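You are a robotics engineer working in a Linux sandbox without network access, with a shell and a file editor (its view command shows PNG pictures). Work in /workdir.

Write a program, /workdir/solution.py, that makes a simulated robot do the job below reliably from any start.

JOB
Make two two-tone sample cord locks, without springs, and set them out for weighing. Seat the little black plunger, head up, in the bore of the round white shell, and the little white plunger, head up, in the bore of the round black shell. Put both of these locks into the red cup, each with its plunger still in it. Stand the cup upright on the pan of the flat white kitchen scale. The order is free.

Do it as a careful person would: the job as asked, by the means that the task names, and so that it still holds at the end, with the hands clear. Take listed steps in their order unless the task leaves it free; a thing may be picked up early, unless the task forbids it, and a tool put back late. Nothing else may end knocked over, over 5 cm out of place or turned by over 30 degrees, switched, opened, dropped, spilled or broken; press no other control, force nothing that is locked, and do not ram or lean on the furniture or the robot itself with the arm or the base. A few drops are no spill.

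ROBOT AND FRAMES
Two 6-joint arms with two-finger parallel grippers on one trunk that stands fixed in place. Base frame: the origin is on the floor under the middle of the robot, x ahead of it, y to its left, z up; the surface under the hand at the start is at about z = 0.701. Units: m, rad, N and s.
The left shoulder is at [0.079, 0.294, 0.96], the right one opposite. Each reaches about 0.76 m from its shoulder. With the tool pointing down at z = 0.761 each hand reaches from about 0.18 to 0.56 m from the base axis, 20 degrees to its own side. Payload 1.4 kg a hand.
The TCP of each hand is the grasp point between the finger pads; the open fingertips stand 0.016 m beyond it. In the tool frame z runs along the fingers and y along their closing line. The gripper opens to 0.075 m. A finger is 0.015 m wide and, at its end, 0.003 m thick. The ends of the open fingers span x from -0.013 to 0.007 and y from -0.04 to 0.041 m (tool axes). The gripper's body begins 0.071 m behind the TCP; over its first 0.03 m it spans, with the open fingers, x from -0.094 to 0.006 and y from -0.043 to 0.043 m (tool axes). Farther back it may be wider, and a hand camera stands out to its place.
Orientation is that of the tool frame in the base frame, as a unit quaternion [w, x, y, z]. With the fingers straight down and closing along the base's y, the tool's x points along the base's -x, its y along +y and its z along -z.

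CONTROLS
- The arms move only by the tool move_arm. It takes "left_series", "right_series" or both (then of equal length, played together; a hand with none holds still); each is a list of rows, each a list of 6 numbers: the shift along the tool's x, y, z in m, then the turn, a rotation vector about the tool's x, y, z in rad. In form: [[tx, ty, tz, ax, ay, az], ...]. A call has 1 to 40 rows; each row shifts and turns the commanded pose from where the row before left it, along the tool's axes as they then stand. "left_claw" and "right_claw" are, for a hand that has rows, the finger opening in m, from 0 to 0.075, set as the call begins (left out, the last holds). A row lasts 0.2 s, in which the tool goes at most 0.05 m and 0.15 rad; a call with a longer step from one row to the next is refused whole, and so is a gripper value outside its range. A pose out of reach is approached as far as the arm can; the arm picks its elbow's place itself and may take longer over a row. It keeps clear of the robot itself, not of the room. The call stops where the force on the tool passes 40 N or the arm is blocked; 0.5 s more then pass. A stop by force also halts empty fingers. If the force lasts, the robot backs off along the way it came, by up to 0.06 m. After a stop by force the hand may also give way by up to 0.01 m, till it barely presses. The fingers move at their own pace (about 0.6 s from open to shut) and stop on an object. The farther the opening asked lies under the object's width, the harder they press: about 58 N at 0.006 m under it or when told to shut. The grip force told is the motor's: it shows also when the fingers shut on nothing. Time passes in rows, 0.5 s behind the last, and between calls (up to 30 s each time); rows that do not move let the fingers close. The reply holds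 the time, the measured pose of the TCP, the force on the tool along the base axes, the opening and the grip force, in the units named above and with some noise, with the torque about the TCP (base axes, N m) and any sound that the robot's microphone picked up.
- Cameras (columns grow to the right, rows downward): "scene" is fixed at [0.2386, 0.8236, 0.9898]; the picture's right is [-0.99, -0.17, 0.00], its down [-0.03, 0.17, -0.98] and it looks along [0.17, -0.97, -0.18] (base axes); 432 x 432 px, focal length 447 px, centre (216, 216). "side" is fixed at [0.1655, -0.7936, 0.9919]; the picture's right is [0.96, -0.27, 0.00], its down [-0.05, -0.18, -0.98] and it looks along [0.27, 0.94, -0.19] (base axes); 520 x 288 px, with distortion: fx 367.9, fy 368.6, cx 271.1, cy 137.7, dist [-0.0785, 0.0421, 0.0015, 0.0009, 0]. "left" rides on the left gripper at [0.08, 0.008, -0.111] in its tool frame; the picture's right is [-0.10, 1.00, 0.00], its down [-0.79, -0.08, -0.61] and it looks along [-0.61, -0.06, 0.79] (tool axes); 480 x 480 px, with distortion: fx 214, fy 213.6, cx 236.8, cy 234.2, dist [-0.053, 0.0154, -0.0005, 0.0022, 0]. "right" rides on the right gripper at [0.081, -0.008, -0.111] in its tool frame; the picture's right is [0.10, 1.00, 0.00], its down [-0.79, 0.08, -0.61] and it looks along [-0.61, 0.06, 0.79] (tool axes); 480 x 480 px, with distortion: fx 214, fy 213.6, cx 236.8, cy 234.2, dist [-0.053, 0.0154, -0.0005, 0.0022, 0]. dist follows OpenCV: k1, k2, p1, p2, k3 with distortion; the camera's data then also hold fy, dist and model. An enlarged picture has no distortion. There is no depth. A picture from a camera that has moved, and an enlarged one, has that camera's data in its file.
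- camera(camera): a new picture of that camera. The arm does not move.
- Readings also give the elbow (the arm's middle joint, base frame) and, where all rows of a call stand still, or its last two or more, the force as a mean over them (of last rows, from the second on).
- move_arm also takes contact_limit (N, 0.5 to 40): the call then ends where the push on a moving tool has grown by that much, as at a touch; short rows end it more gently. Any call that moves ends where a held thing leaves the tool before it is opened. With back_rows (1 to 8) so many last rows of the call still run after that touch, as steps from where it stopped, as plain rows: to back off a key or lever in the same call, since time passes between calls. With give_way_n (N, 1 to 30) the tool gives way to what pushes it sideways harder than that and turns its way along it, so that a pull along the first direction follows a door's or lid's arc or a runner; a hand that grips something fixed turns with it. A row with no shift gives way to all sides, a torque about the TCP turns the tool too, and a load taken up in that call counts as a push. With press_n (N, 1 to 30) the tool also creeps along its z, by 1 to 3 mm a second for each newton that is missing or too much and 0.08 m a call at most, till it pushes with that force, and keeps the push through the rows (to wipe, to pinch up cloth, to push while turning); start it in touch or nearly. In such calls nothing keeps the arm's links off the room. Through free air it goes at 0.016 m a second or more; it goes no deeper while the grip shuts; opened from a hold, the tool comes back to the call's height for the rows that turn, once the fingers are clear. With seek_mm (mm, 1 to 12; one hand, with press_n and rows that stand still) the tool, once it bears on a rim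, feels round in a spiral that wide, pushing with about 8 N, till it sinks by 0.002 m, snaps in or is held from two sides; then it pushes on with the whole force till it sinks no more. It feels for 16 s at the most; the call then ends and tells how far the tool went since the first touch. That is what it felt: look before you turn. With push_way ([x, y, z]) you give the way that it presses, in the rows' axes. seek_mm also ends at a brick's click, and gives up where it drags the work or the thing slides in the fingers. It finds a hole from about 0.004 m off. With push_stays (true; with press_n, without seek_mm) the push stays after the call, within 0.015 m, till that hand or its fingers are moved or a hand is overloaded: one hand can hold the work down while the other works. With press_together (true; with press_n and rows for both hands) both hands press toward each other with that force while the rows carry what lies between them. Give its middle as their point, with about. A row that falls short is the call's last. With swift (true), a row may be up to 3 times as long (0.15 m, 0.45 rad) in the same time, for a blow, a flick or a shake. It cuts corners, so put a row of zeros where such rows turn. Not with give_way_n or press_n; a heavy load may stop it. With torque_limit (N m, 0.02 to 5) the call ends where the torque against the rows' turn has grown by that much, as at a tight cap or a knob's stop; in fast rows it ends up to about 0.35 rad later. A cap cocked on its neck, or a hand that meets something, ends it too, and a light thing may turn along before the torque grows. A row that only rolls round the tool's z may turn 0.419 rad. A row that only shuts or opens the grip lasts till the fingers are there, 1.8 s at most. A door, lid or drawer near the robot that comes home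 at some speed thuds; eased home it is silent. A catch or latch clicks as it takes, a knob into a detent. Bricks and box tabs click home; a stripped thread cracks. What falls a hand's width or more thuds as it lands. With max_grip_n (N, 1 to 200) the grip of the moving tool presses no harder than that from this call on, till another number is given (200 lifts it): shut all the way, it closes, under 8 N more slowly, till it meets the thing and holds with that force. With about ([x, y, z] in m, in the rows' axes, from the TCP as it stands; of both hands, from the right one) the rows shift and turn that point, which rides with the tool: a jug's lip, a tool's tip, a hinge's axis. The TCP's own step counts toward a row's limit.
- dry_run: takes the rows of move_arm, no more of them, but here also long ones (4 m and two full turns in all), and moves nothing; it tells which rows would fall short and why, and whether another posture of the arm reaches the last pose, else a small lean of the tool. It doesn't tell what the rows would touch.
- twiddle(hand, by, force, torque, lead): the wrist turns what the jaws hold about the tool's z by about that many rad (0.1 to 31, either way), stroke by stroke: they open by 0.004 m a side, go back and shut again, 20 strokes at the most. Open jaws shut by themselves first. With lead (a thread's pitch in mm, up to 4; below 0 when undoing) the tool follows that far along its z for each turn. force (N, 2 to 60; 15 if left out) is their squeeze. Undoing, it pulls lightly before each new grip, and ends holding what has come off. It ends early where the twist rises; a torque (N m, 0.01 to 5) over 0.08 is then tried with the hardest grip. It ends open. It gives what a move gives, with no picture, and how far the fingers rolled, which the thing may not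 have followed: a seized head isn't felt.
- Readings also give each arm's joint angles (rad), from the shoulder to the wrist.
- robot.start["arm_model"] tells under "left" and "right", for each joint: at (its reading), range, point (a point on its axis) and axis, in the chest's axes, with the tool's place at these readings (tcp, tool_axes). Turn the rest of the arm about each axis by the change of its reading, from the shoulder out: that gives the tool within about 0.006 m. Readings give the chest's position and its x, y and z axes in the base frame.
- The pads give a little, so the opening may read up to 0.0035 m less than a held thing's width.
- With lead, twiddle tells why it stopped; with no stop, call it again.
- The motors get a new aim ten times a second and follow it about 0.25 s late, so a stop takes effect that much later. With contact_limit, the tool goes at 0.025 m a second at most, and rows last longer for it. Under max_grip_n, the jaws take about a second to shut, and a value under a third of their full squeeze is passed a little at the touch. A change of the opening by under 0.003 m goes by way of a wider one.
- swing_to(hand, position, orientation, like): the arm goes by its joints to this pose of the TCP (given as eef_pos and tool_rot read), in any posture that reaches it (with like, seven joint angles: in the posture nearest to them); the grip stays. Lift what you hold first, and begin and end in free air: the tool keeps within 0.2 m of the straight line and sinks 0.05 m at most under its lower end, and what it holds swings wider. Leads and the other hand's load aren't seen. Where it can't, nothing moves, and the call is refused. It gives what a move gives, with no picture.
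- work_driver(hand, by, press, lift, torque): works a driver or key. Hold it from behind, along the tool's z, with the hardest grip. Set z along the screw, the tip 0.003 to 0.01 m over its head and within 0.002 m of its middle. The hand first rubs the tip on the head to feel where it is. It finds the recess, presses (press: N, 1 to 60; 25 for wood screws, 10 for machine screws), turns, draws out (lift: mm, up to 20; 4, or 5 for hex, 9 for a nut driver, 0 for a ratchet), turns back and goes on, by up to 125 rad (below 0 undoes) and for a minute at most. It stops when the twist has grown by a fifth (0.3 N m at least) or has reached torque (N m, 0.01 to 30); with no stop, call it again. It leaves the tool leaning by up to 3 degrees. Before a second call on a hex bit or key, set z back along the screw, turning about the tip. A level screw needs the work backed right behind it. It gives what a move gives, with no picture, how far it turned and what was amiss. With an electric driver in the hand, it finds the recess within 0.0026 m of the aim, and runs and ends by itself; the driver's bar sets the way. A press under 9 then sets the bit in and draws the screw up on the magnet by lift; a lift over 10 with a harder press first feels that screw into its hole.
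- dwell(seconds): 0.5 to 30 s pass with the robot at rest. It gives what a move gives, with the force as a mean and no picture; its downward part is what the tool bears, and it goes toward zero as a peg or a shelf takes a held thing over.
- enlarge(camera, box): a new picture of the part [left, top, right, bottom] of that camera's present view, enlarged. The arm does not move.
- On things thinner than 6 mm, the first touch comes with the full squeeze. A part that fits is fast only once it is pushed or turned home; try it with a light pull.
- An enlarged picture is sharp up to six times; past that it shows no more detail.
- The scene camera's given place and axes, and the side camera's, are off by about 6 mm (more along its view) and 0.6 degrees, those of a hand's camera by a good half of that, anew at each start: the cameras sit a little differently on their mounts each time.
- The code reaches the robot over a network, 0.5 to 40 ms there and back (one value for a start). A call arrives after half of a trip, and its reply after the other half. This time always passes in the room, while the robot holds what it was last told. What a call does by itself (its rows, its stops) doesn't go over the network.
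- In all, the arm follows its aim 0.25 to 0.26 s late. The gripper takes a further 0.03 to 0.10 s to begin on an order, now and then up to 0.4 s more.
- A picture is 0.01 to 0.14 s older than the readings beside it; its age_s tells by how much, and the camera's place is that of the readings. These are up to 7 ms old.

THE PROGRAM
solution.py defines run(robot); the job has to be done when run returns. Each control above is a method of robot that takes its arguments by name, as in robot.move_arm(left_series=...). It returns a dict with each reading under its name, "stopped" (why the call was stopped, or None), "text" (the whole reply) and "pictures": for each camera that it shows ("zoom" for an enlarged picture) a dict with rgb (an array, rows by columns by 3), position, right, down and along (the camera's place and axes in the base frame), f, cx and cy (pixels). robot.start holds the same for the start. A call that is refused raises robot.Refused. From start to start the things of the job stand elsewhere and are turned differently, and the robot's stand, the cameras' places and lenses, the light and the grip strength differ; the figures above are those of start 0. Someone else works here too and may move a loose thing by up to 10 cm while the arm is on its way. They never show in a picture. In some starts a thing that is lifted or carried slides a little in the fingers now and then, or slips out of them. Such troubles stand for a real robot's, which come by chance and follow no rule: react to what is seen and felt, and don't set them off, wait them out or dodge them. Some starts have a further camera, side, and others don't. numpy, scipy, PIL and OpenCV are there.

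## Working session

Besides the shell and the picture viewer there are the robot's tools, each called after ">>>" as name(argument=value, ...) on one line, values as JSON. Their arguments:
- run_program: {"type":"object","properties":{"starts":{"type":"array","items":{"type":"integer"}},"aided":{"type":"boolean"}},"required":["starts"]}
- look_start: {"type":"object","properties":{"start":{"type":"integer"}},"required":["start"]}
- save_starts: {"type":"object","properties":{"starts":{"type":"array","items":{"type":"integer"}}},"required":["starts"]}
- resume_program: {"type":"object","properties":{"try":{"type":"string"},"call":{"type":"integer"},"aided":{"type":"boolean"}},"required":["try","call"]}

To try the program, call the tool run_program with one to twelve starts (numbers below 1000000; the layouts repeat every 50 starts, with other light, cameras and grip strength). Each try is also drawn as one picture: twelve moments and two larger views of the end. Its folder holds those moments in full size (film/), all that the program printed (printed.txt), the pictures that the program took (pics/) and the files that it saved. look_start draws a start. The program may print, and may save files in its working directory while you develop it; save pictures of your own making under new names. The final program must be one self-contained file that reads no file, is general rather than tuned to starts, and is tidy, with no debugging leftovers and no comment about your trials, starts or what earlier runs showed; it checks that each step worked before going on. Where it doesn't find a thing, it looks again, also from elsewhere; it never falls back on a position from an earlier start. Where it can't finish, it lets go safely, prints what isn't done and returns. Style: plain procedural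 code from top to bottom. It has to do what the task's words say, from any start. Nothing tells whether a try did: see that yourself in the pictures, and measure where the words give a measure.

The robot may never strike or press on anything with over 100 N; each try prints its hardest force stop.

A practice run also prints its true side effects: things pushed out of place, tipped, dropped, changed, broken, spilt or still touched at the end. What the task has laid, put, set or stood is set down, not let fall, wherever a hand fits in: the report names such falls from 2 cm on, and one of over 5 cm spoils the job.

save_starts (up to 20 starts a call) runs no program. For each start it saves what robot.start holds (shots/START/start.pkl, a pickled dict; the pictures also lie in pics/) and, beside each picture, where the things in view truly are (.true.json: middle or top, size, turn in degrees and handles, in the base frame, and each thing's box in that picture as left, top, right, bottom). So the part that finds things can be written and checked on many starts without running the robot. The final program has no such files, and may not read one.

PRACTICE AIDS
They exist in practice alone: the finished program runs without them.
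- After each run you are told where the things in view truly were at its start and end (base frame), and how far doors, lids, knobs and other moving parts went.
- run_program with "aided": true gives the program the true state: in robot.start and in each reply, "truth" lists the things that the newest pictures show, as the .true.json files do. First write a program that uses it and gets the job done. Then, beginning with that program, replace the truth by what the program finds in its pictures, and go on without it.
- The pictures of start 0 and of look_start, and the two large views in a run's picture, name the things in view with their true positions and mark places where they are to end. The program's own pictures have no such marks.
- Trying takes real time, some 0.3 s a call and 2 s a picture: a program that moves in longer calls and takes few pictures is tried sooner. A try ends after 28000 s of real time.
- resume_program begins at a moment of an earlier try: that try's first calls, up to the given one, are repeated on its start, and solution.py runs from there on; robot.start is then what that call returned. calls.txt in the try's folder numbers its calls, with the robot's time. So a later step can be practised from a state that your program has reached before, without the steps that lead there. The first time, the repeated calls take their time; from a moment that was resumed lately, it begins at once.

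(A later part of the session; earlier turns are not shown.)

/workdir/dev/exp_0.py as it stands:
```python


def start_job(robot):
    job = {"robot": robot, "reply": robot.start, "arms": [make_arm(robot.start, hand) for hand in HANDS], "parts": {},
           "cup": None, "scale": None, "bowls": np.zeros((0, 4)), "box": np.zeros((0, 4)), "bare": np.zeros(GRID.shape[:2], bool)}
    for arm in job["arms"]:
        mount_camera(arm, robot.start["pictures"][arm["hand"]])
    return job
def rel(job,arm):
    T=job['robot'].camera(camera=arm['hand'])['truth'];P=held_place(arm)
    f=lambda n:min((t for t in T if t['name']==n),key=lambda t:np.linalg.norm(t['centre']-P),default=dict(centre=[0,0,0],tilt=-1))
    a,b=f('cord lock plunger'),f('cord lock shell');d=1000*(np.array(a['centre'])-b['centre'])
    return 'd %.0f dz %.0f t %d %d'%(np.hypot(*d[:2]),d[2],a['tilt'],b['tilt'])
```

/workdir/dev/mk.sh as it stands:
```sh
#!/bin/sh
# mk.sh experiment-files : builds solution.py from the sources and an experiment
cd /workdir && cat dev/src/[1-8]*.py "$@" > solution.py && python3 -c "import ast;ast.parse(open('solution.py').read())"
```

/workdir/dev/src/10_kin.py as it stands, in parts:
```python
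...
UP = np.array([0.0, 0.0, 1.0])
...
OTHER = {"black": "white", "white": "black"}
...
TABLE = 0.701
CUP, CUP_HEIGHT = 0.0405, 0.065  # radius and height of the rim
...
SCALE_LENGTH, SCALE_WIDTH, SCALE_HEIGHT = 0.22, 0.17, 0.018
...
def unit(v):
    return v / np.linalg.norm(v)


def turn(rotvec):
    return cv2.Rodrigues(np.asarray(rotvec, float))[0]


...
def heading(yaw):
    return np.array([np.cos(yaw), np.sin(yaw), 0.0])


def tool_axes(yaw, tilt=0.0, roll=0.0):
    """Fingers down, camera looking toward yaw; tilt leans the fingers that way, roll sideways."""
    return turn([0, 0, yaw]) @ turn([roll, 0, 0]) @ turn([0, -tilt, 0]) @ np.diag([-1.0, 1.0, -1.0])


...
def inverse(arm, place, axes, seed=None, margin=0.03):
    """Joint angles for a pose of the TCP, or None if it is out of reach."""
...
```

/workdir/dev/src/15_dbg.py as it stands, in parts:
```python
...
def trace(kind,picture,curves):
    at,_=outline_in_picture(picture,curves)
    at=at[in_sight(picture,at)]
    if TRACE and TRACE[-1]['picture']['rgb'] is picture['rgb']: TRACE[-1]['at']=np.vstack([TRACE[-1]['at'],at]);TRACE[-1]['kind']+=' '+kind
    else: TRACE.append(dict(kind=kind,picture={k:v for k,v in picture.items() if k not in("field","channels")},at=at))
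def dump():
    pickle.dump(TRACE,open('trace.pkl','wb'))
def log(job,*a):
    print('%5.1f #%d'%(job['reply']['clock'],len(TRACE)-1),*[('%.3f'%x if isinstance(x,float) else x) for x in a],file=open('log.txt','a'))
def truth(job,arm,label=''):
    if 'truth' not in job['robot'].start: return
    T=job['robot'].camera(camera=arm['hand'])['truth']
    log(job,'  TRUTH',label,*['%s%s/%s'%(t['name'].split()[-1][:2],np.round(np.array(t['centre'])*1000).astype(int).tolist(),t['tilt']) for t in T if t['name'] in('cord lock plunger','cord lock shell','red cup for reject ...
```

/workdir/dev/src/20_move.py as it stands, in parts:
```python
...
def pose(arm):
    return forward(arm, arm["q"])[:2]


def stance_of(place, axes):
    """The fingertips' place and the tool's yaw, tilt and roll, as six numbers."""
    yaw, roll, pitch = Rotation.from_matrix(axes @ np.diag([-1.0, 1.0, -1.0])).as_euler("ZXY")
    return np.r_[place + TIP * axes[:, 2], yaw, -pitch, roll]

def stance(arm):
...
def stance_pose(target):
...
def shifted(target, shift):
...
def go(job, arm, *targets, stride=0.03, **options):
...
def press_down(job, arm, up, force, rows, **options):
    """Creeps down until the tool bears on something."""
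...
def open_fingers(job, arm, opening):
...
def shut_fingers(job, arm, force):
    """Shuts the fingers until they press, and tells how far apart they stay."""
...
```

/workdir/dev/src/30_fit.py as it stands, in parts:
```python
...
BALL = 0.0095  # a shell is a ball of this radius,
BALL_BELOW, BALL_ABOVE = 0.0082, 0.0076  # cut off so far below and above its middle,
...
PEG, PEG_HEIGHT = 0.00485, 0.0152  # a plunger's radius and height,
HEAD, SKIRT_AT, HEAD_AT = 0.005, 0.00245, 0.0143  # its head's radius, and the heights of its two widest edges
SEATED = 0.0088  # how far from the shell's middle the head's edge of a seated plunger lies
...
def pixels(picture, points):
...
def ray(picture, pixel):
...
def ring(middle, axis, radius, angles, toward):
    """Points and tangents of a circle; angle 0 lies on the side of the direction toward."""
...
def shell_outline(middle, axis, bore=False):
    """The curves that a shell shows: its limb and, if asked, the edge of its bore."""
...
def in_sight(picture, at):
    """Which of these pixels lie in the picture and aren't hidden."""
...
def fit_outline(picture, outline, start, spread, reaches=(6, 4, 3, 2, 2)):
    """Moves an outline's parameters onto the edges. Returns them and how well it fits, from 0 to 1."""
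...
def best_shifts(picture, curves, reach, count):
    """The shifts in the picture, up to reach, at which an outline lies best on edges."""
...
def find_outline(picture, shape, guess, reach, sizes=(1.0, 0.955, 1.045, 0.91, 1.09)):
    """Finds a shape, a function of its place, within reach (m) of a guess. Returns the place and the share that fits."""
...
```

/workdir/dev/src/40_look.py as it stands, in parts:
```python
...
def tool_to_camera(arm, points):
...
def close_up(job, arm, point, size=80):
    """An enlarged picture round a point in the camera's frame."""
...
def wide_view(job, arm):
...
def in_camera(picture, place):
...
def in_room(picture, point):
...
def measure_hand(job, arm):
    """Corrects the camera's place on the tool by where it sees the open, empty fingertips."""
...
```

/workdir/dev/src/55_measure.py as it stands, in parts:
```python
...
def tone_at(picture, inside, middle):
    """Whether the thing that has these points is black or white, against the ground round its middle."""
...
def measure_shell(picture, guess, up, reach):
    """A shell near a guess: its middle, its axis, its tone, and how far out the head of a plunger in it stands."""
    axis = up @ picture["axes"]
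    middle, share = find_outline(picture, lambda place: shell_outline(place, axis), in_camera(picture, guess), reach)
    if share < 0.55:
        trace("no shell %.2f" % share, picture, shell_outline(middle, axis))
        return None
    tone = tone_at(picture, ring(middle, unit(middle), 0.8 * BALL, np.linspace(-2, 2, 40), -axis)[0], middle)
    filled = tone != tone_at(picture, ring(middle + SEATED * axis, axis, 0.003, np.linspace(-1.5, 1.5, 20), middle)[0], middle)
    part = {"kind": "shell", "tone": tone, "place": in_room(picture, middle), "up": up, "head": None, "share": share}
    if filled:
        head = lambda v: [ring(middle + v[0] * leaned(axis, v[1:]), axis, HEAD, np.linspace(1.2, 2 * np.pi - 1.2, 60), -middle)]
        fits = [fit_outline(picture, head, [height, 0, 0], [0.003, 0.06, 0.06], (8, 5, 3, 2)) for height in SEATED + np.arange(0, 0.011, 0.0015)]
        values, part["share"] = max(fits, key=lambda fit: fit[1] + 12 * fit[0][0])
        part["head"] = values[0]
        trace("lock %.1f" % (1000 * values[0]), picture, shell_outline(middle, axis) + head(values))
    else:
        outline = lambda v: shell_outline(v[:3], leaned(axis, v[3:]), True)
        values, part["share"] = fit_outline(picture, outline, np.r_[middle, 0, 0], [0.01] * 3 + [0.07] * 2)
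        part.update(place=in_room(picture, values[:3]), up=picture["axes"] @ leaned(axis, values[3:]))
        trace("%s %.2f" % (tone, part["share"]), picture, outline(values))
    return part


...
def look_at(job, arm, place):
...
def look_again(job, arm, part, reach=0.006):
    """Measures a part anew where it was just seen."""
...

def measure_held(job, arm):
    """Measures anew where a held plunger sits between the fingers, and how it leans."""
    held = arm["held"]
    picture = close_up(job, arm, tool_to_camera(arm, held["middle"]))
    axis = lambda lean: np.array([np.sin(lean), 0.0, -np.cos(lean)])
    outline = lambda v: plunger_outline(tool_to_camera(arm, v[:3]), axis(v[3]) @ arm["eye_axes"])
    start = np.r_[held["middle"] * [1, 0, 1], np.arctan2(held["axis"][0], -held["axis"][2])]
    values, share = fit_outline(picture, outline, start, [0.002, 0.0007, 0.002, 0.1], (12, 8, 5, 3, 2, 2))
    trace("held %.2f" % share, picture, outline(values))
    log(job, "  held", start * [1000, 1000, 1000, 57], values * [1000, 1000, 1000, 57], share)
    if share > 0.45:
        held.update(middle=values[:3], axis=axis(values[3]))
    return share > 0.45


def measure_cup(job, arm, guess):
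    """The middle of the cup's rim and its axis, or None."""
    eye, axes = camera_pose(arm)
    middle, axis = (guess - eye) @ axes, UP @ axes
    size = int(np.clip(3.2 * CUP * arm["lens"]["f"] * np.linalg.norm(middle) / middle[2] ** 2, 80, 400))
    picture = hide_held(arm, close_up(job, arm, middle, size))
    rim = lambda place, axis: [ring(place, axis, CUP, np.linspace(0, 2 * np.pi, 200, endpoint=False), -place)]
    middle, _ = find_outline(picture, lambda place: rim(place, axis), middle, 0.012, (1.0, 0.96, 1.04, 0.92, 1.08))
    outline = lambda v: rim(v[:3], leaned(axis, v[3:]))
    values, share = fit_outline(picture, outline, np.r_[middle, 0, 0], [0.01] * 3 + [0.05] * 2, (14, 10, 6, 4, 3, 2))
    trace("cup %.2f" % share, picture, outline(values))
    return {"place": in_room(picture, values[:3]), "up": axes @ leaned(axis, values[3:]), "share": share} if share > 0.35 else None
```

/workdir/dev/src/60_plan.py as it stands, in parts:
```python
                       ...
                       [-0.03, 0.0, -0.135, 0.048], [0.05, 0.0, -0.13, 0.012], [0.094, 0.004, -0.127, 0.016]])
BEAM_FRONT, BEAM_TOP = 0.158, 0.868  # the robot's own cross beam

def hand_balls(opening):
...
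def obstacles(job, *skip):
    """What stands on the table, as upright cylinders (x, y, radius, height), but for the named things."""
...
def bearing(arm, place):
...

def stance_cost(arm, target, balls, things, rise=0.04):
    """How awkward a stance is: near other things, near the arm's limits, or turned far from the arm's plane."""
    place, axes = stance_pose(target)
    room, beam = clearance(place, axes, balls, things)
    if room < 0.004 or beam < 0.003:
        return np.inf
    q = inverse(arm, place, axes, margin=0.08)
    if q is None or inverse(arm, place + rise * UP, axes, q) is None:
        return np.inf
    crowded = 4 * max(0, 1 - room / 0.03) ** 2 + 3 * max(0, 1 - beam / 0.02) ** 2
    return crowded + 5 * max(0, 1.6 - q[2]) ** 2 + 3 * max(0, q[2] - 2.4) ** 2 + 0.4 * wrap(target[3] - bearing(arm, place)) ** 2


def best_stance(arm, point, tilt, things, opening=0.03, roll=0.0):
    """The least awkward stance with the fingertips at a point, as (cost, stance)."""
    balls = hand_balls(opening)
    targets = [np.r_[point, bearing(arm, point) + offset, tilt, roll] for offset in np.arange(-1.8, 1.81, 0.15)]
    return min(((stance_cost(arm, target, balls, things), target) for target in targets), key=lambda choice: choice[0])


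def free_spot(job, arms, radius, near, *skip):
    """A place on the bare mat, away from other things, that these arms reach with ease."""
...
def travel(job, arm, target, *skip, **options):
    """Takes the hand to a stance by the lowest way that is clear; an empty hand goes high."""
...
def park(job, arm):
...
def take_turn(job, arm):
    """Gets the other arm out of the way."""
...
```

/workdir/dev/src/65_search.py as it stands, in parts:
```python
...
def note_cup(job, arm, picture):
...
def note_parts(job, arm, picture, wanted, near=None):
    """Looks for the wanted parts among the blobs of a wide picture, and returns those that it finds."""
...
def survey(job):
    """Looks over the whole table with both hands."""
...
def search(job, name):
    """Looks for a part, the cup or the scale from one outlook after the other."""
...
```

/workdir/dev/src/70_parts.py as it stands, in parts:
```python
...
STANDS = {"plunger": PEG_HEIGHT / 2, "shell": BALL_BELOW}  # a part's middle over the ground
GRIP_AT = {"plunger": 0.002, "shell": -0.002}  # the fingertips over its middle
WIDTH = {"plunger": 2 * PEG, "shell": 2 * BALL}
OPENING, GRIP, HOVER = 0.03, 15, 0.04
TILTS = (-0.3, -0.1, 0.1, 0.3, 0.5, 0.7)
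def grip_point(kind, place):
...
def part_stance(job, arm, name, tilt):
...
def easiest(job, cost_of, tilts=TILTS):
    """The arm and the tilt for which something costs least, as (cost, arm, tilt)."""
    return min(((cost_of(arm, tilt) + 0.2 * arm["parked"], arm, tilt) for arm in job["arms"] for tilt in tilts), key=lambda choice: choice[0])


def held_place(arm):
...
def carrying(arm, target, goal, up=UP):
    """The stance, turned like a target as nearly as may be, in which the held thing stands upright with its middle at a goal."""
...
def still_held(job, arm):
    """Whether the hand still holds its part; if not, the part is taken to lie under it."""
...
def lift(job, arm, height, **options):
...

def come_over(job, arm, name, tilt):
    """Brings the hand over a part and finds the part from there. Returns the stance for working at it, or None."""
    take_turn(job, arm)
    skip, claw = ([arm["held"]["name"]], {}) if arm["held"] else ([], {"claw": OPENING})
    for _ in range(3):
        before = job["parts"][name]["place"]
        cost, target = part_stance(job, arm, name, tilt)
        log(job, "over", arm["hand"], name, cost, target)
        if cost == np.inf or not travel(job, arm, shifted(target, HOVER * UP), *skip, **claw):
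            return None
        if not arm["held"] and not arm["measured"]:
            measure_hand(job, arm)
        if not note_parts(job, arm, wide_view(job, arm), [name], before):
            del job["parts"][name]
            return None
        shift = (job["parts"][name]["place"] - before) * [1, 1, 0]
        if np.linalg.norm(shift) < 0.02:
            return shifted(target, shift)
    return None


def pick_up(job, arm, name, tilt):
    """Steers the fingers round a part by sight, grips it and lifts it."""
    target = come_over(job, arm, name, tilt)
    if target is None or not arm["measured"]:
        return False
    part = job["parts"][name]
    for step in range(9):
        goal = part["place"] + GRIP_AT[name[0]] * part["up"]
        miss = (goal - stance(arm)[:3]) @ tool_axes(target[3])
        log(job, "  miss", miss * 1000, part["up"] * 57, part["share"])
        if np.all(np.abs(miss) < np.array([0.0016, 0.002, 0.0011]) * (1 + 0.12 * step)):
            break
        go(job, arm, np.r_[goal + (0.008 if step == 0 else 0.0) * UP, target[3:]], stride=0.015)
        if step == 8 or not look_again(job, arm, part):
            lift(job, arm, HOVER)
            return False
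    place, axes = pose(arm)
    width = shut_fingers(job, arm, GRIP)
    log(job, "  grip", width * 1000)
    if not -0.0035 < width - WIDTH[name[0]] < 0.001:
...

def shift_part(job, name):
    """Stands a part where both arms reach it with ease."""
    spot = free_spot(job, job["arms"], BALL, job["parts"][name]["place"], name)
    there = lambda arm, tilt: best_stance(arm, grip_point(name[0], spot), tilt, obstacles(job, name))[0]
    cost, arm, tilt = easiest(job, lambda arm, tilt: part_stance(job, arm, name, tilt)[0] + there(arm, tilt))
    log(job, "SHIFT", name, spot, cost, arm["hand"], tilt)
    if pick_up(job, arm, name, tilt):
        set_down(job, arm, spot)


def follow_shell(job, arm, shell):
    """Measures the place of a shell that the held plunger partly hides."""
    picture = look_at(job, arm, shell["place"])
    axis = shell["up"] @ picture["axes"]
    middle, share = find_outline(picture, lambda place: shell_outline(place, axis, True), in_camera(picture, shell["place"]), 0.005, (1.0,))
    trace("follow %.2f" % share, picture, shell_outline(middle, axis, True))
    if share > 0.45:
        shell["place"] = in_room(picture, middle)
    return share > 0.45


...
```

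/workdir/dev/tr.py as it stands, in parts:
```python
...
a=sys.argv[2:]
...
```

View /workdir/view/a.png

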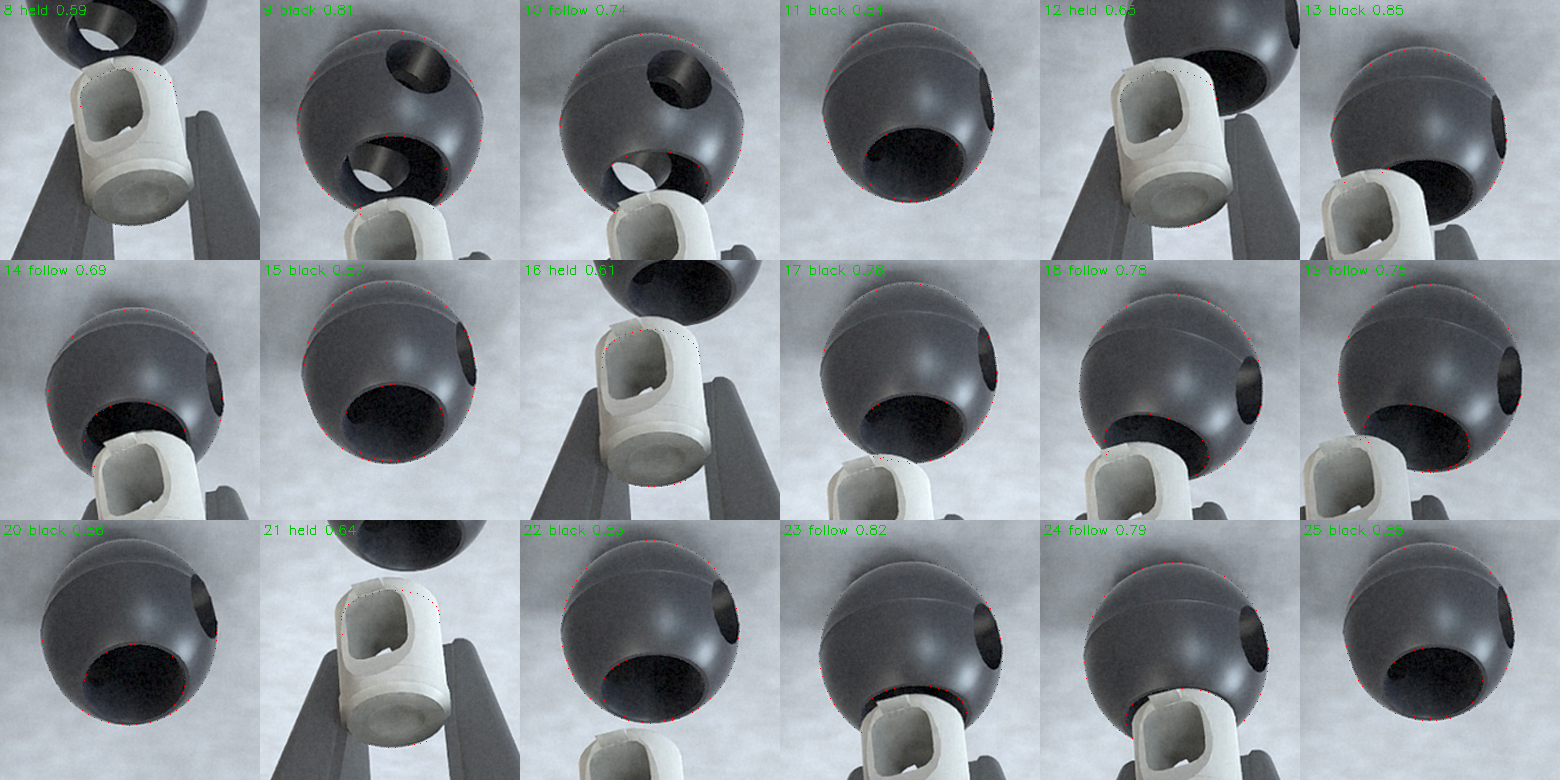

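```bash
cd /workdir; grep "miss\|grip" runs/027_start4/log.txt | head -12 | cut -c1-130;  python3 dev/tr.py runs/027_start4 12,13,15,16,17,27 130 260; cp view/a.png view/b.png; python3 dev/tr.py runs/027_start3 11,13,14,15,25,37 130 260; python3 -c "
import cv2,numpy as np
cv2.imwrite('view/a.png',np.vstack([cv2.imread('view/b.png'),cv2.imread('view/a.png')]))"
```

```text
 15.2 #10   miss [  2.85 -10.91  38.72] [-2.69  3.8  56.81] 0.854
 16.8 #11   miss [-0.95  0.36  9.59] [-2.79  2.96 56.85] 0.812
 17.7 #12   miss [-0.45  0.53 -0.88] [-3.32  3.63 56.79] 0.795
 20.9 #12   grip 8.400
81
82
```

View /workdir/view/a.png

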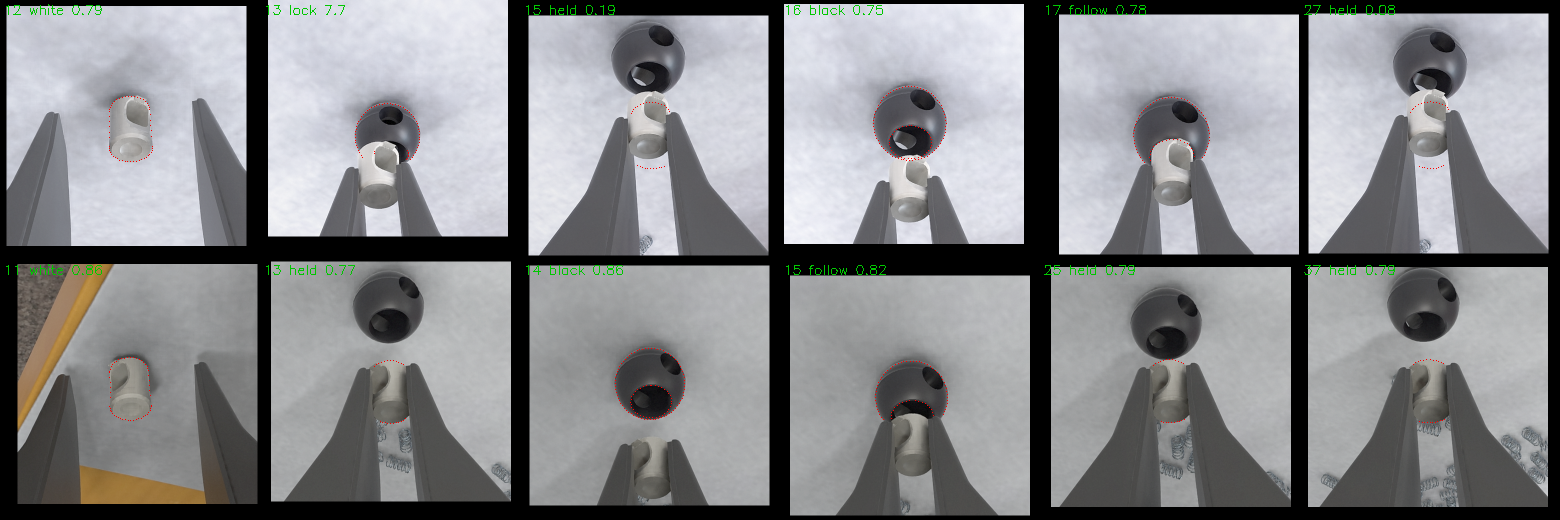

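```bash
cd /workdir; python3 - <<'E'
def sub(f,a,b):
    s=open(f).read(); assert s.count(a)==1,(f,a,s.count(a)); open(f,'w').write(s.replace(a,b))
ME='dev/src/55_measure.py';P='dev/src/60_plan.py';M='dev/src/20_move.py'
s=open(ME).read()
a=s.index('def measure_held(');b=s.index('def measure_cup(')
s=s[:a]+'''def measure_held(job, arm):
    """Measures anew where a held part sits between the fingers and, of a plunger, how it leans."""
    held = arm["held"]
    picture = close_up(job, arm, tool_to_camera(arm, held["middle"]))
    shape = plunger_outline if held["name"][0] == "plunger" else shell_outline
    axis = lambda lean: turn([0, lean, 0]) @ held["axis"]
    outline = lambda v: shape(tool_to_camera(arm, v[:3]), axis(v[3]) @ arm["eye_axes"])
    guess, fits = tool_to_camera(arm, held["middle"]), []
    for shift in [np.zeros(2)] + best_shifts(picture, outline(np.r_[held["middle"], 0.0]), 40, 3):
        start = arm["eye"] + arm["eye_axes"] @ ray(picture, pixels(picture, guess) + shift) * guess[2]
        fits.append(fit_outline(picture, outline, np.r_[start, 0.0], [0.001, 0.001, 0.001, 0.07], (5, 4, 3, 2, 2)))
    values, share = max(fits, key=lambda fit: fit[1] - 20 * np.linalg.norm(fit[0][:3] - held["middle"]))
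    trace("held %.2f" % share, picture, outline(values))
    log(job, "  held", held["middle"] * 1000, values * [1000, 1000, 1000, 57], share)
    if share > 0.55:
        held.update(middle=values[:3], axis=axis(values[3]))
    return share > 0.55


'''+s[b:]
s=s.replace('''    filled = tone != tone_at(picture, ring(middle + SEATED * axis, axis, 0.003, np.linspace(-1.5, 1.5, 20), middle)[0], middle)
''','''    top = ring(middle + SEATED * axis, axis, 0.003, np.linspace(-1.5, 1.5, 20), middle)[0]
    filled = in_sight(picture, pixels(picture, top)).all() and tone != tone_at(picture, top, middle)
''')
open(ME,'w').write(s)
sub(P,'''def stance_cost(arm, target, balls, things, rise=0.04):''','''def hovering(target, rise=HOVER):
    """The stance over a target from which the camera sees the target past the fingers."""
    return shifted(target, rise * UP + 0.01 * heading(target[3]))


def stance_cost(arm, target, balls, things, rise=HOVER):''')
sub(P,'inverse(arm, place + rise * UP, axes, q) is None','inverse(arm, *stance_pose(hovering(target, rise)), q) is None')
sub(P,'''BEAM_FRONT, BEAM_TOP =''','''HOVER = 0.04
BEAM_FRONT, BEAM_TOP =''')
sub(P,'''def best_stance(arm, point, tilt, things, opening=0.03, roll=0.0):
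    """The least awkward stance with the fingertips at a point, as (cost, stance)."""
    balls = hand_balls(opening)
    targets = [np.r_[point, bearing(arm, point) + offset, tilt, roll] for offset in np.arange(-1.8, 1.81, 0.15)]
    return min(((stance_cost(arm, target, balls, things), target) for target in targets), key=lambda choice: choice[0])
''','''def cheapest(choices):
    return min(choices, key=lambda choice: choice[0])


def yaws_at(arm, point):
    return bearing(arm, point) + np.arange(-1.8, 1.81, 0.15)


def best_of(arm, targets, things, rise=HOVER):
    """The least awkward of some stances, as (cost, stance)."""
    balls = hand_balls(0.03)
    return cheapest((stance_cost(arm, target, balls, things, rise), target) for target in targets)


def best_stance(arm, point, tilt, things):
    return best_of(arm, [np.r_[point, yaw, tilt, 0.0] for yaw in yaws_at(arm, point)], things)
''')
A='dev/src/70_parts.py'
sub(A,'OPENING, GRIP, HOVER = 0.03, 15, 0.04','OPENING, GRIP = 0.03, 15')
sub(A,'''    return min(((cost_of(arm, tilt) + 0.2 * arm["parked"], arm, tilt) for arm in job["arms"] for tilt in tilts), key=lambda choice: choice[0])''',
'''    return cheapest((cost_of(arm, tilt) + 0.2 * arm["parked"], arm, tilt) for arm in job["arms"] for tilt in tilts)''')
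s=open(A).read()
a=s.index('def come_over(');b=s.index('def shift_part(')
s=s[:a]+'''def come_over(job, arm, name, tilt):
    """Brings the hand over a part and finds the part from there. Returns the stance for working at it, or None."""
    take_turn(job, arm)
    skip, claw = ([arm["held"]["name"]], {}) if arm["held"] else ([], {"claw": OPENING})
    rise = HOVER
    for _ in range(4):
        before = job["parts"][name]["place"]
        cost, target = part_stance(job, arm, name, tilt)
        log(job, "over", arm["hand"], name, cost, target)
        if cost == np.inf or not travel(job, arm, hovering(target, rise), *skip, **claw):
            return None
        if not arm["held"] and not arm["measured"]:
            measure_hand(job, arm)
        if note_parts(job, arm, wide_view(job, arm), [name], before):
            shift = (job["parts"][name]["place"] - before) * [1, 1, 0]
            if np.linalg.norm(shift) < 0.02:
                return shifted(target, shift)
            rise = HOVER
        elif rise == HOVER:
            rise = 2 * HOVER
        else:
            del job["parts"][name]
            break
    return None


def steer(job, arm, part, target, height, slack):
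    """Steers the open fingertips by sight to a height over a part's middle."""
    for step in range(9):
        goal = part["place"] + height * part["up"]
        miss = (goal - stance(arm)[:3]) @ tool_axes(target[3])
        log(job, "  miss", miss * 1000, part["up"] * 57, part["share"])
        if np.all(np.abs(miss) < np.array(slack) * (1 + 0.12 * step)):
            return True
        far = np.linalg.norm(miss) > 0.02
        if not (go(job, arm, np.r_[goal + 0.008 * far * UP, target[3:]], stride=0.015) and look_again(job, arm, part)):
            break
    return False


def grip(job, arm, width):
    """Shuts the fingers on something of this width; on anything else they open again."""
    opening = shut_fingers(job, arm, GRIP)
    log(job, "  grip", opening * 1000)
    if -0.0035 < opening - width < 0.001:
        return True
    open_fingers(job, arm, OPENING)
    return False


def pick_up(job, arm, name, tilt):
    target = come_over(job, arm, name, tilt)
    if target is None or not arm["measured"]:
        return False
    part = job["parts"][name]
    if not (steer(job, arm, part, target, GRIP_AT[name[0]], (0.0016, 0.002, 0.0011)) and grip(job, arm, WIDTH[name[0]])):
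        lift(job, arm, HOVER)
        return False
    place, axes = pose(arm)
    arm["held"] = {"name": name, "middle": (part["place"] - place) @ axes * [1, 0, 1], "axis": part["up"] @ axes}
    if name[0] == "plunger":
        arm["held"]["axis"] = unit(arm["held"]["axis"] * [1, 0, 1])
    lift(job, arm, 0.025)
    truth(job, arm, "lifted")
    return still_held(job, arm) and measure_held(job, arm)


def touch_down(job, arm):
    """Lowers the held thing until it bears on the ground."""
    for _ in range(3):
        before = stance(arm)[2]
        press_down(job, arm, UP, 2, 6)
        log(job, "  sank", 1000 * (before - stance(arm)[2]), held_place(arm) * 1000, job["reply"][arm["hand"] + "_contact_force"], job["reply"]["text"].split("\\n")[-2:])
        truth(job, arm, "down")
        if before - stance(arm)[2] < 0.006:
            break


def set_down(job, arm, spot):
    """Stands the held part on the mat."""
    name = arm["held"]["name"]
    tilt = np.arctan2(-arm["held"]["axis"][0], -arm["held"]["axis"][2])
    _, target = best_stance(arm, grip_point(name[0], spot), tilt, obstacles(job, name))
    target = carrying(arm, target, spot + STANDS[name[0]] * UP)
    log(job, "set down", name, target)
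    travel(job, arm, shifted(target, 0.02 * UP), name)
    if still_held(job, arm):
        lift(job, arm, -0.012)
        touch_down(job, arm)
        still_held(job, arm)
    open_fingers(job, arm, OPENING)
    lift(job, arm, HOVER)
    truth(job, arm, "set")


'''+s[b:]
a=s.index('def follow_shell(')
s=s[:a]+'''def follow_shell(job, arm, shell, reach, sizes=(1.0,)):
    """Measures the place of a shell that the held plunger partly hides."""
    picture = look_at(job, arm, shell["place"])
    axis = shell["up"] @ picture["axes"]
    middle, share = find_outline(picture, lambda place: shell_outline(place, axis, True), in_camera(picture, shell["place"]), reach, sizes)
    trace("follow %.2f" % share, picture, shell_outline(middle, axis, True))
    if share > 0.5:
        shell["place"] = in_room(picture, middle)
    return share > 0.5


def enter_bore(job, arm, shell, target):
    """Brings the held plunger over a shell's bore and feels it in."""
    over = lambda gap: shell["place"] + (BALL_ABOVE + gap + PEG_HEIGHT / 2) * shell["up"]
    at = lambda gap: carrying(arm, target, over(gap), shell["up"])
    go(job, arm, at(0.012), stride=0.015)
    if not (still_held(job, arm) and measure_held(job, arm) and look_again(job, arm, shell)):
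        return False
    for step in range(6):
        go(job, arm, *[at(0.011)] * (step > 0), at(0.001), stride=0.005)
        if not (still_held(job, arm) and follow_shell(job, arm, shell, 0.005)):
            return False
        miss = (over(0.001) - held_place(arm)) @ tool_axes(target[3])
        log(job, "  bore miss", miss * 1000, shell["up"] * 57)
        if np.linalg.norm(miss[:2]) < 0.0013 + 0.0002 * step:
            break
    truth(job, arm, "over")
    press_down(job, arm, shell["up"], 3, 3, seek_mm=3)
    depth = (over(0.0) - held_place(arm)) @ shell["up"]
    log(job, "  sought", 1000 * (held_place(arm) - over(0.0)) @ tool_axes(target[3]))
    truth(job, arm, "sought")
    if not (still_held(job, arm) and 0.003 < depth < 0.0145):
        return False
    shell["place"] = held_place(arm) - (BALL_ABOVE - depth + PEG_HEIGHT / 2) * shell["up"]
    expected = shell["place"]
    seen = follow_shell(job, arm, shell, 0.004, (1.0, 0.98, 1.02))
    log(job, "  seen", seen, 1000 * (shell["place"] - expected) @ tool_axes(target[3]))
    return seen


def seat_plunger(job, tone):
    """Puts the plunger of the other tone into the shell of this one."""
    shell, plunger = ("shell", tone), ("plunger", OTHER[tone])
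    costs = lambda arm, tilt: [part_stance(job, arm, name, tilt)[0] for name in (shell, plunger)]
    cost, arm, tilt = easiest(job, lambda arm, tilt: np.dot(costs(arm, tilt), [1.0, 0.5]) + 2 * (tilt - 0.2) ** 2)
    log(job, "SEAT", tone, cost, arm["hand"], tilt)
    if cost > 3:
        middle = free_spot(job, job["arms"], BALL, job["parts"][shell]["place"], shell)
        return shift_part(job, max((shell, plunger), key=lambda name: np.linalg.norm((job["parts"][name]["place"] - middle)[:2])))
    if not pick_up(job, arm, plunger, tilt):
        return
    for _ in range(3):
        target = come_over(job, arm, shell, tilt)
        if target is None or not still_held(job, arm):
            return
        if enter_bore(job, arm, job["parts"][shell], target):
            open_fingers(job, arm, OPENING)
            lift(job, arm, 0.02)
            look_again(job, arm, job["parts"][shell])
            log(job, "  head", job["parts"][shell]["head"])
            truth(job, arm, "seated")
            return
        lift(job, arm, 0.025)
        if not (arm["held"] and still_held(job, arm)):
            return


def push_home(job, name):
    """Takes a plunger that stands proud by its head and pushes it down in its shell."""
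    _, arm, tilt = easiest(job, lambda arm, tilt: part_stance(job, arm, name, tilt)[0] + 6 * tilt ** 2)
    log(job, "PUSH", name, arm["hand"], tilt)
    target = come_over(job, arm, name, tilt)
    if target is None or job["parts"][name]["head"] is None:
        return
    lock = job["parts"][name]
    if steer(job, arm, lock, target, lock["head"] - 0.002, (0.002, 0.0015, 0.0008)) and grip(job, arm, 2 * HEAD):
        log(job, "  before", 1000 * (stance(arm)[:3] - lock["place"]) @ tool_axes(target[3]))
        press_down(job, arm, lock["up"], 7, 6)
        log(job, "  pushed", 1000 * (stance(arm)[:3] - lock["place"]) @ tool_axes(target[3]), job["reply"]["text"].split("\\n")[-2:])
        truth(job, arm, "pushed")
        open_fingers(job, arm, OPENING)
    lift(job, arm, 0.02)
    look_again(job, arm, lock)
    log(job, "  head", lock["head"])
    truth(job, arm, "home")
'''
open(A,'w').write(s)
E
cat > dev/src/75_cup.py <<'E'


# ---------------------------------------------------------------- filling and moving the cup

CUP_FLOOR = 0.002
CUP_SPOTS = ((0.012, 0.55), (-0.012, 0.25))  # how far beyond the cup's middle each lock goes, and the tilt that fits there
PINCH_DEPTH, PINCH_ROLL = 0.017, 0.16


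def filling_stance(job, arm, name):
    """The stance in which a lock stands in the cup, across from the lock that is already there."""
    ahead, tilt = CUP_SPOTS[len(job["filled"])]
    floor = np.r_[job["cup"]["place"][:2], TABLE + CUP_FLOOR + BALL_BELOW + GRIP_AT["shell"]]
    yaws = [yaw for yaw in yaws_at(arm, floor) if all(np.linalg.norm(ahead * heading(yaw) - other) > 0.0225 for other in job["filled"].values())]
    targets = [np.r_[floor + ahead * heading(yaw), yaw, tilt, 0.0] for yaw in yaws]
    return best_of(arm, targets, obstacles(job, "cup", name), CUP_HEIGHT + 0.012) if targets else (np.inf, None)


def find_cup(job, arm):
    """Finds the cup from near by, and tells how far it is from where it was thought to be."""
    before = job["cup"]["place"]
    cup = measure_cup(job, arm, before)
    if cup is not None and cup["share"] > 0.6:
        job["cup"] = cup
    elif not note_cup(job, arm, wide_view(job, arm)):
        job["cup"] = None
        return np.inf
    log(job, "  cup", job["cup"]["place"] * 1000, job["cup"]["up"] * 57, job["cup"]["share"])
    return np.linalg.norm((job["cup"]["place"] - before)[:2])


def put_in_cup(job, tone):
    name = ("shell", tone)
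    ahead, tilt = CUP_SPOTS[len(job["filled"])]
    cost, arm, tilt = easiest(job, lambda arm, tilt: part_stance(job, arm, name, tilt)[0] + filling_stance(job, arm, name)[0], [tilt])
    log(job, "FILL", tone, cost, arm["hand"], tilt)
    if cost == np.inf:
        return
    if not pick_up(job, arm, name, tilt):
        return
    for _ in range(3):
        _, target = filling_stance(job, arm, name)
        if target is None or not travel(job, arm, shifted(target, (CUP_HEIGHT + 0.012) * UP), name) or not still_held(job, arm):
            return
        moved = find_cup(job, arm)
        if moved == np.inf:
            return
        if moved < 0.02:
            break
    spot = ahead * heading(target[3])
    at = lambda depth: carrying(arm, target, job["cup"]["place"] + spot - depth * job["cup"]["up"], job["cup"]["up"])
    go(job, arm, at(-0.015), at(0.015), stride=0.015)
    truth(job, arm, "in")
    if not still_held(job, arm) or find_cup(job, arm) > 0.01:
        return
    go(job, arm, at(0.025), at(CUP_HEIGHT - CUP_FLOOR - BALL_BELOW - 0.008), stride=0.01)
    truth(job, arm, "low")
    touch_down(job, arm)
    log(job, "  depth", 1000 * (job["cup"]["place"] - held_place(arm)) @ tool_axes(target[3]))
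    open_fingers(job, arm, WIDTH["shell"] + 0.005)
    truth(job, arm, "opened")
    lift(job, arm, CUP_HEIGHT + 0.02)
    truth(job, arm, "out")
    job["filled"][tone] = spot
    del job["parts"][name]


def peering_stance(job, arm, point):
    """A stance from which the hand's camera looks steeply down on a point."""
    choices = []
    for slant in (0.0, 0.1, 0.2, 0.3):
        for spin in np.arange(-1.8, 1.81, 0.3):
            axes = tool_axes(bearing(arm, point), slant) @ turn([0, 0, spin])
            target = stance_of(point - axes @ (arm["eye"] + [0, 0, 0.23]), axes)
            choices.append((stance_cost(arm, target, hand_balls(OPENING), obstacles(job), 0.0) + 20 * slant ** 2, target))
    return cheapest(choices)


def look_into_cup(job):
    floor = job["cup"]["place"] - (CUP_HEIGHT - CUP_FLOOR - BALL_BELOW) * UP
    cost, arm, _ = easiest(job, lambda arm, _: peering_stance(job, arm, floor)[0], [None])
    take_turn(job, arm)
    target = peering_stance(job, arm, floor)[1]
    log(job, "PEER", cost, arm["hand"], target)
    travel(job, arm, target)
    find_cup(job, arm)
    floor = job["cup"]["place"] - (CUP_HEIGHT - CUP_FLOOR - BALL_BELOW) * job["cup"]["up"]
    picture = look_at(job, arm, floor)
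    trace("peer", picture, shell_outline(in_camera(picture, floor), UP))
    truth(job, arm, "peer")


def pinch_stance(place, yaw, tilt, side):
    """The stance in which the fingers hold the side wall of a cup whose rim's middle is at a place."""
    wall = side * (CUP - PINCH_DEPTH * np.tan(PINCH_ROLL) - 0.001) * heading(yaw + np.pi / 2)
    return np.r_[place + wall + 0.008 * np.sin(tilt) * heading(yaw) - PINCH_DEPTH * UP, yaw, tilt, -side * PINCH_ROLL]


def plan_cup_move(job, spot):
    """The arm and the two stances for taking the cup to a spot, as (cost, arm, first, second)."""
    things = [obstacles(job, "cup"), obstacles(job, "cup", "scale")]
    rims = [np.r_[job["cup"]["place"][:2], TABLE + CUP_HEIGHT + job["cup_raised"]], spot + CUP_HEIGHT * UP]
    choices = []
    for arm in job["arms"]:
        for tilt in (0.3, 0.5, 0.65, 0.8, 0.9):
            for side in (-1, 1):
                ends = [best_of(arm, [pinch_stance(rim, yaw, tilt, side) for yaw in yaws_at(arm, rim)[4:-4]], near, 0.03) for rim, near in zip(rims, things)]
                choices.append((ends[0][0] + ends[1][0] + 0.3 * tilt, arm, ends[0][1], ends[1][1]))
    return cheapest(choices)


def move_cup(job, spot):
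    cost, arm, first, second = plan_cup_move(job, spot)
    log(job, "MOVE CUP", cost, arm["hand"], first, second)
    if cost == np.inf:
        return
    take_turn(job, arm)
    travel(job, arm, shifted(first, (PINCH_DEPTH + 0.03) * UP), claw=OPENING)
    if find_cup(job, arm) > 0.025:
        return
    pinch = lambda: pinch_stance(job["cup"]["place"], *first[3:5], -np.sign(first[5]))
    go(job, arm, shifted(pinch(), (PINCH_DEPTH + 0.01) * UP), pinch(), stride=0.015)
    if find_cup(job, arm) > 0.01:
        return lift(job, arm, HOVER)
    log(job, "  miss", 1000 * (pinch() - stance(arm))[:3] @ tool_axes(first[3]))
    go(job, arm, pinch())
    place, axes = pose(arm)
    opening = shut_fingers(job, arm, GRIP)
    log(job, "  pinched", opening * 1000)
    truth(job, arm, "pinched")
    arm["held"] = {"name": "cup", "middle": (job["cup"]["place"] - place) @ axes, "axis": job["cup"]["up"] @ axes}
    lift(job, arm, 0.03)
    truth(job, arm, "cup lifted")
    job["cup"]["place"] = held_place(arm)
    if find_cup(job, arm) < 0.01:
        place, axes = pose(arm)
        arm["held"].update(middle=(job["cup"]["place"] - place) @ axes, axis=job["cup"]["up"] @ axes)
    target = carrying(arm, second, spot + CUP_HEIGHT * UP)
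    travel(job, arm, shifted(target, 0.02 * UP), "cup")
    truth(job, arm, "cup over")
    touch_down(job, arm)
    job["cup"]["place"] = held_place(arm)
    open_fingers(job, arm, OPENING)
    go(job, arm, shifted(stance(arm), 0.035 * UP - 0.015 * heading(second[3])), stride=0.015)
    truth(job, arm, "cup set")
    job["cup_raised"] = spot[2] - TABLE
E
cat > dev/exp_a.py <<'E'
def run(robot):
    job=start_job(robot);job['filled']={};job['cup_raised']=0.0
    try:
        survey(job)
        for tone in OTHER:
            for _ in range(8):
                for arm in job['arms']:
                    if arm['held']: set_down(job, arm, free_spot(job, [arm], BALL, held_place(arm), arm['held']['name']))
                shell,plunger=("shell",tone),("plunger",OTHER[tone])
                if tone in job['filled']: break
                if shell not in job['parts']: log(job,'SEARCH',shell);search(job,shell)
                if shell not in job['parts']: break
                head=job['parts'][shell]['head']
                if head is None:
                    if plunger not in job['parts']: log(job,'SEARCH',plunger);search(job,plunger)
                    if plunger not in job['parts']: break
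                    seat_plunger(job,tone)
                    continue
                job['parts'].pop(plunger,None)
                if head>0.0105: push_home(job,shell)
                else: put_in_cup(job,tone)
        look_into_cup(job)
        sc=job['scale'];move_cup(job,np.r_[(sc['middle']+0.018*heading(sc['yaw']))[:2],TABLE+SCALE_HEIGHT])
        for arm in job['arms']: park(job,arm)
        pickle.dump({k:v for k,v in job.items() if k!='robot'},open('job.pkl','wb'))
    finally: dump()
E
dev/mk.sh dev/exp_0.py dev/exp_a.py
```

```text
(no output)
```

>>> run_program(starts=[0,3,5], aided=true)

```text
start 0: the program ran to its end; ended at 219 s after 191 calls; force stops 0; side effects: none; picture: runs/028_start0/film.png
truly, at the start (base frame, m): cord lock plunger middle [0.312, -0.017, 0.709], turned -18.0 degrees; shell bore top [0.344, 0.056, 0.702], turned -69.0 degrees; cord lock plunger middle [0.287, -0.134, 0.709], turned 135.0 degrees; shell bore top [0.244, 0.106, 0.702], turned -97.0 degrees; cord lock shell middle [0.244, 0.106, 0.709], turned -97.0 degrees; red cup for rejects middle [0.46, 0.14, 0.734], turned -90.0 degrees; cord lock shell middle [0.344, 0.056, 0.709], turned -69.0 degrees; kitchen scale pan top [0.658, 0.11, 0.719], turned -90.0 degrees; cord lock middle [0.458, 0.279, 0.718], turned 20.0 degrees; cord lock middle [0.473, 0.259, 0.718], turned -3.0 degrees; captive push button middle [0.459, 0.301, 0.724], slid to -0.0 (shut 0.0, open 0.003); cord lock middle [0.491, 0.259, 0.718], turned -14.0 degrees; cord lock middle [0.459, 0.301, 0.717], turned -157.0 degrees; captive push button middle [0.493, 0.266, 0.716], slid to -0.0 (shut 0.0, open 0.003); cord lock middle [0.489, 0.298, 0.718], turned 122.0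 degrees; cord lock middle [0.463, 0.326, 0.718], turned 151.0 degrees
truly, at the end (base frame, m): cord lock plunger middle [0.441, 0.143, 0.715], turned 48.0 degrees; shell bore top [0.441, 0.142, 0.706], turned -28.0 degrees; cord lock plunger middle [0.46, 0.143, 0.715], turned -144.0 degrees; shell bore top [0.46, 0.143, 0.706], turned -1.0 degrees; cord lock shell middle [0.46, 0.143, 0.713], turned -1.0 degrees; red cup for rejects middle [0.445, 0.144, 0.734], turned -87.0 degrees; cord lock shell middle [0.441, 0.142, 0.713], turned -28.0 degrees; kitchen scale pan top [0.658, 0.11, 0.719], turned -90.0 degrees; cord lock middle [0.489, 0.298, 0.718], turned 122.0 degrees; cord lock middle [0.473, 0.259, 0.718], turned -3.0 degrees; steel bowl middle [0.51, 0.302, 0.732], turned -90.0 degrees; captive push button middle [0.493, 0.266, 0.716], slid to -0.0 (shut 0.0, open 0.003); cord lock middle [0.491, 0.259, 0.718], turned -14.0 degrees; cord lock middle [0.508, 0.281, 0.718], turned -173.0 degrees; cord lock middle [0.531, 0.306, 0.718], turned -1.0 degrees; cord lock middle [0.549, 0.323, 0.718], turned -106.0 degrees
truly, parts that move: captive push button slides from 0 (shut) to 3 (open) mm: -0 at the start, -0 to -0 on the way, -0 at the end; kitchen scale tare button slides from 0 (shut) to 2 (open) mm: -0 at the start, -0 to -0 on the way, -0 at the end

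start 3: the program ran to its end; ended at 253 s after 230 calls; force stops 0; side effects: none; picture: runs/028_start3/film.png
truly, at the start (base frame, m): cord lock plunger middle [0.282, 0.036, 0.709], turned -89.0 degrees; shell bore top [0.288, 0.262, 0.702], turned 109.0 degrees; cord lock plunger middle [0.269, -0.068, 0.709], turned -19.0 degrees; shell bore top [0.399, 0.109, 0.702], turned 107.0 degrees; cord lock shell middle [0.399, 0.109, 0.709], turned 107.0 degrees; red cup for rejects middle [0.51, 0.19, 0.734], turned -90.0 degrees; cord lock shell middle [0.288, 0.262, 0.709], turned 109.0 degrees; kitchen scale pan top [0.708, 0.16, 0.719], turned -90.0 degrees; cord lock middle [0.508, 0.329, 0.718], turned 20.0 degrees; cord lock middle [0.509, 0.35, 0.717], turned -157.0 degrees; cord lock middle [0.523, 0.309, 0.718], turned -3.0 degrees; cord lock middle [0.513, 0.376, 0.718], turned 151.0 degrees; cord lock middle [0.541, 0.309, 0.718], turned -14.0 degrees; cord lock middle [0.532, 0.374, 0.718], turned 180.0 degrees; cord lock middle [0.539, 0.348, 0.718], turned 122.0 degrees; cord lock middle [0.527, 0.398, 0.718], turned -66.0 degrees
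truly, at the end (base frame, m): cord lock plunger middle [0.524, 0.183, 0.715], turned -1.0 degrees; shell bore top [0.524, 0.183, 0.706], turned 173.0 degrees; cord lock plunger middle [0.407, 0.108, 0.716], turned 16.0 degrees; shell bore top [0.407, 0.108, 0.702], turned 106.0 degrees; cord lock shell middle [0.407, 0.108, 0.709], turned 106.0 degrees; red cup for rejects middle [0.507, 0.188, 0.734], turned -88.0 degrees; cord lock shell middle [0.524, 0.183, 0.713], turned 173.0 degrees; kitchen scale pan top [0.708, 0.16, 0.719], turned -90.0 degrees; cord lock middle [0.513, 0.376, 0.718], turned 151.0 degrees; cord lock middle [0.509, 0.35, 0.717], turned -157.0 degrees; cord lock middle [0.508, 0.329, 0.718], turned 20.0 degrees; cord lock middle [0.527, 0.398, 0.718], turned -66.0 degrees; cord lock middle [0.532, 0.374, 0.718], turned 180.0 degrees; cord lock middle [0.523, 0.309, 0.718], turned -3.0 degrees; cord lock middle [0.539, 0.348, 0.718], turned 122.0 degrees; cord lock middle [0.55, 0.383, 0.717], turned 16.0 degrees
truly, parts that move: captive push button slides from 0 (shut) to 3 (open) mm: -0 at the start, -0 to -0 on the way, -0 at the end; kitchen scale tare button slides from 0 (shut) to 2 (open) mm: -0 at the start, -0 to -0 on the way, -0 at the end

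start 5: the program ran to its end; ended at 203 s after 187 calls; force stops 0; side effects: none; picture: runs/028_start5/film.png
truly, at the start (base frame, m): cord lock plunger middle [0.394, -0.016, 0.709], turned 123.0 degrees; shell bore top [0.289, 0.236, 0.702], turned -1.0 degrees; cord lock plunger middle [0.283, -0.115, 0.709], turned -14.0 degrees; shell bore top [0.269, 0.084, 0.702], turned 10.0 degrees; cord lock shell middle [0.269, 0.084, 0.709], turned 10.0 degrees; red cup for rejects middle [0.428, 0.148, 0.734], turned 95.0 degrees; cord lock shell middle [0.289, 0.236, 0.709], turned -1.0 degrees; kitchen scale pan top [0.658, 0.11, 0.719], turned -90.0 degrees; captive push button middle [0.459, 0.3, 0.724], slid to -0.0 (shut 0.0, open 0.003); cord lock middle [0.458, 0.279, 0.718], turned 20.0 degrees; cord lock middle [0.459, 0.3, 0.717], turned -157.0 degrees; cord lock middle [0.463, 0.326, 0.718], turned 151.0 degrees; cord lock middle [0.473, 0.259, 0.718], turned -3.0 degrees; captive push button middle [0.472, 0.267, 0.716], slid to -0.0 (shut 0.0, open 0.003); cord lock middle [0.477, 0.348, 0.718], turned -66.0 degrees; cord lock middle [0.482, 0.324, 0.718], turned 180.0 degrees
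truly, at the end (base frame, m): cord lock plunger middle [0.258, 0.229, 0.709], turned 70.0 degrees; shell bore top [0.29, 0.236, 0.702], turned 10.0 degrees; cord lock plunger middle [0.273, 0.087, 0.716], turned -10.0 degrees; shell bore top [0.273, 0.087, 0.702], turned 10.0 degrees; cord lock shell middle [0.273, 0.087, 0.709], turned 10.0 degrees; red cup for rejects middle [0.351, 0.166, 0.734], turned 97.0 degrees; cord lock shell middle [0.29, 0.236, 0.709], turned 10.0 degrees; kitchen scale pan top [0.658, 0.11, 0.719], turned -90.0 degrees; captive push button middle [0.459, 0.3, 0.724], slid to -0.0 (shut 0.0, open 0.003); cord lock middle [0.463, 0.326, 0.718], turned 151.0 degrees; cord lock middle [0.477, 0.348, 0.718], turned -66.0 degrees; cord lock middle [0.459, 0.3, 0.717], turned -157.0 degrees; captive push button middle [0.483, 0.353, 0.716], slid to -0.0 (shut 0.0, open 0.003); captive push button middle [0.48, 0.331, 0.716], slid to -0.0 (shut 0.0, open 0.003); cord lock middle [0.458, 0.279, 0.718], turned 20.0 degrees; cord lock middle [0.482, 0.324, 0.718], turned 180.0 degrees
truly, parts that move: captive push button slides from 0 (shut) to 3 (open) mm: -0 at the start, -0 to -0 on the way, -0 at the end; kitchen scale tare button slides from 0 (shut) to 2 (open) mm: -0 at the start, -0 to -0 on the way, -0 at the end
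```

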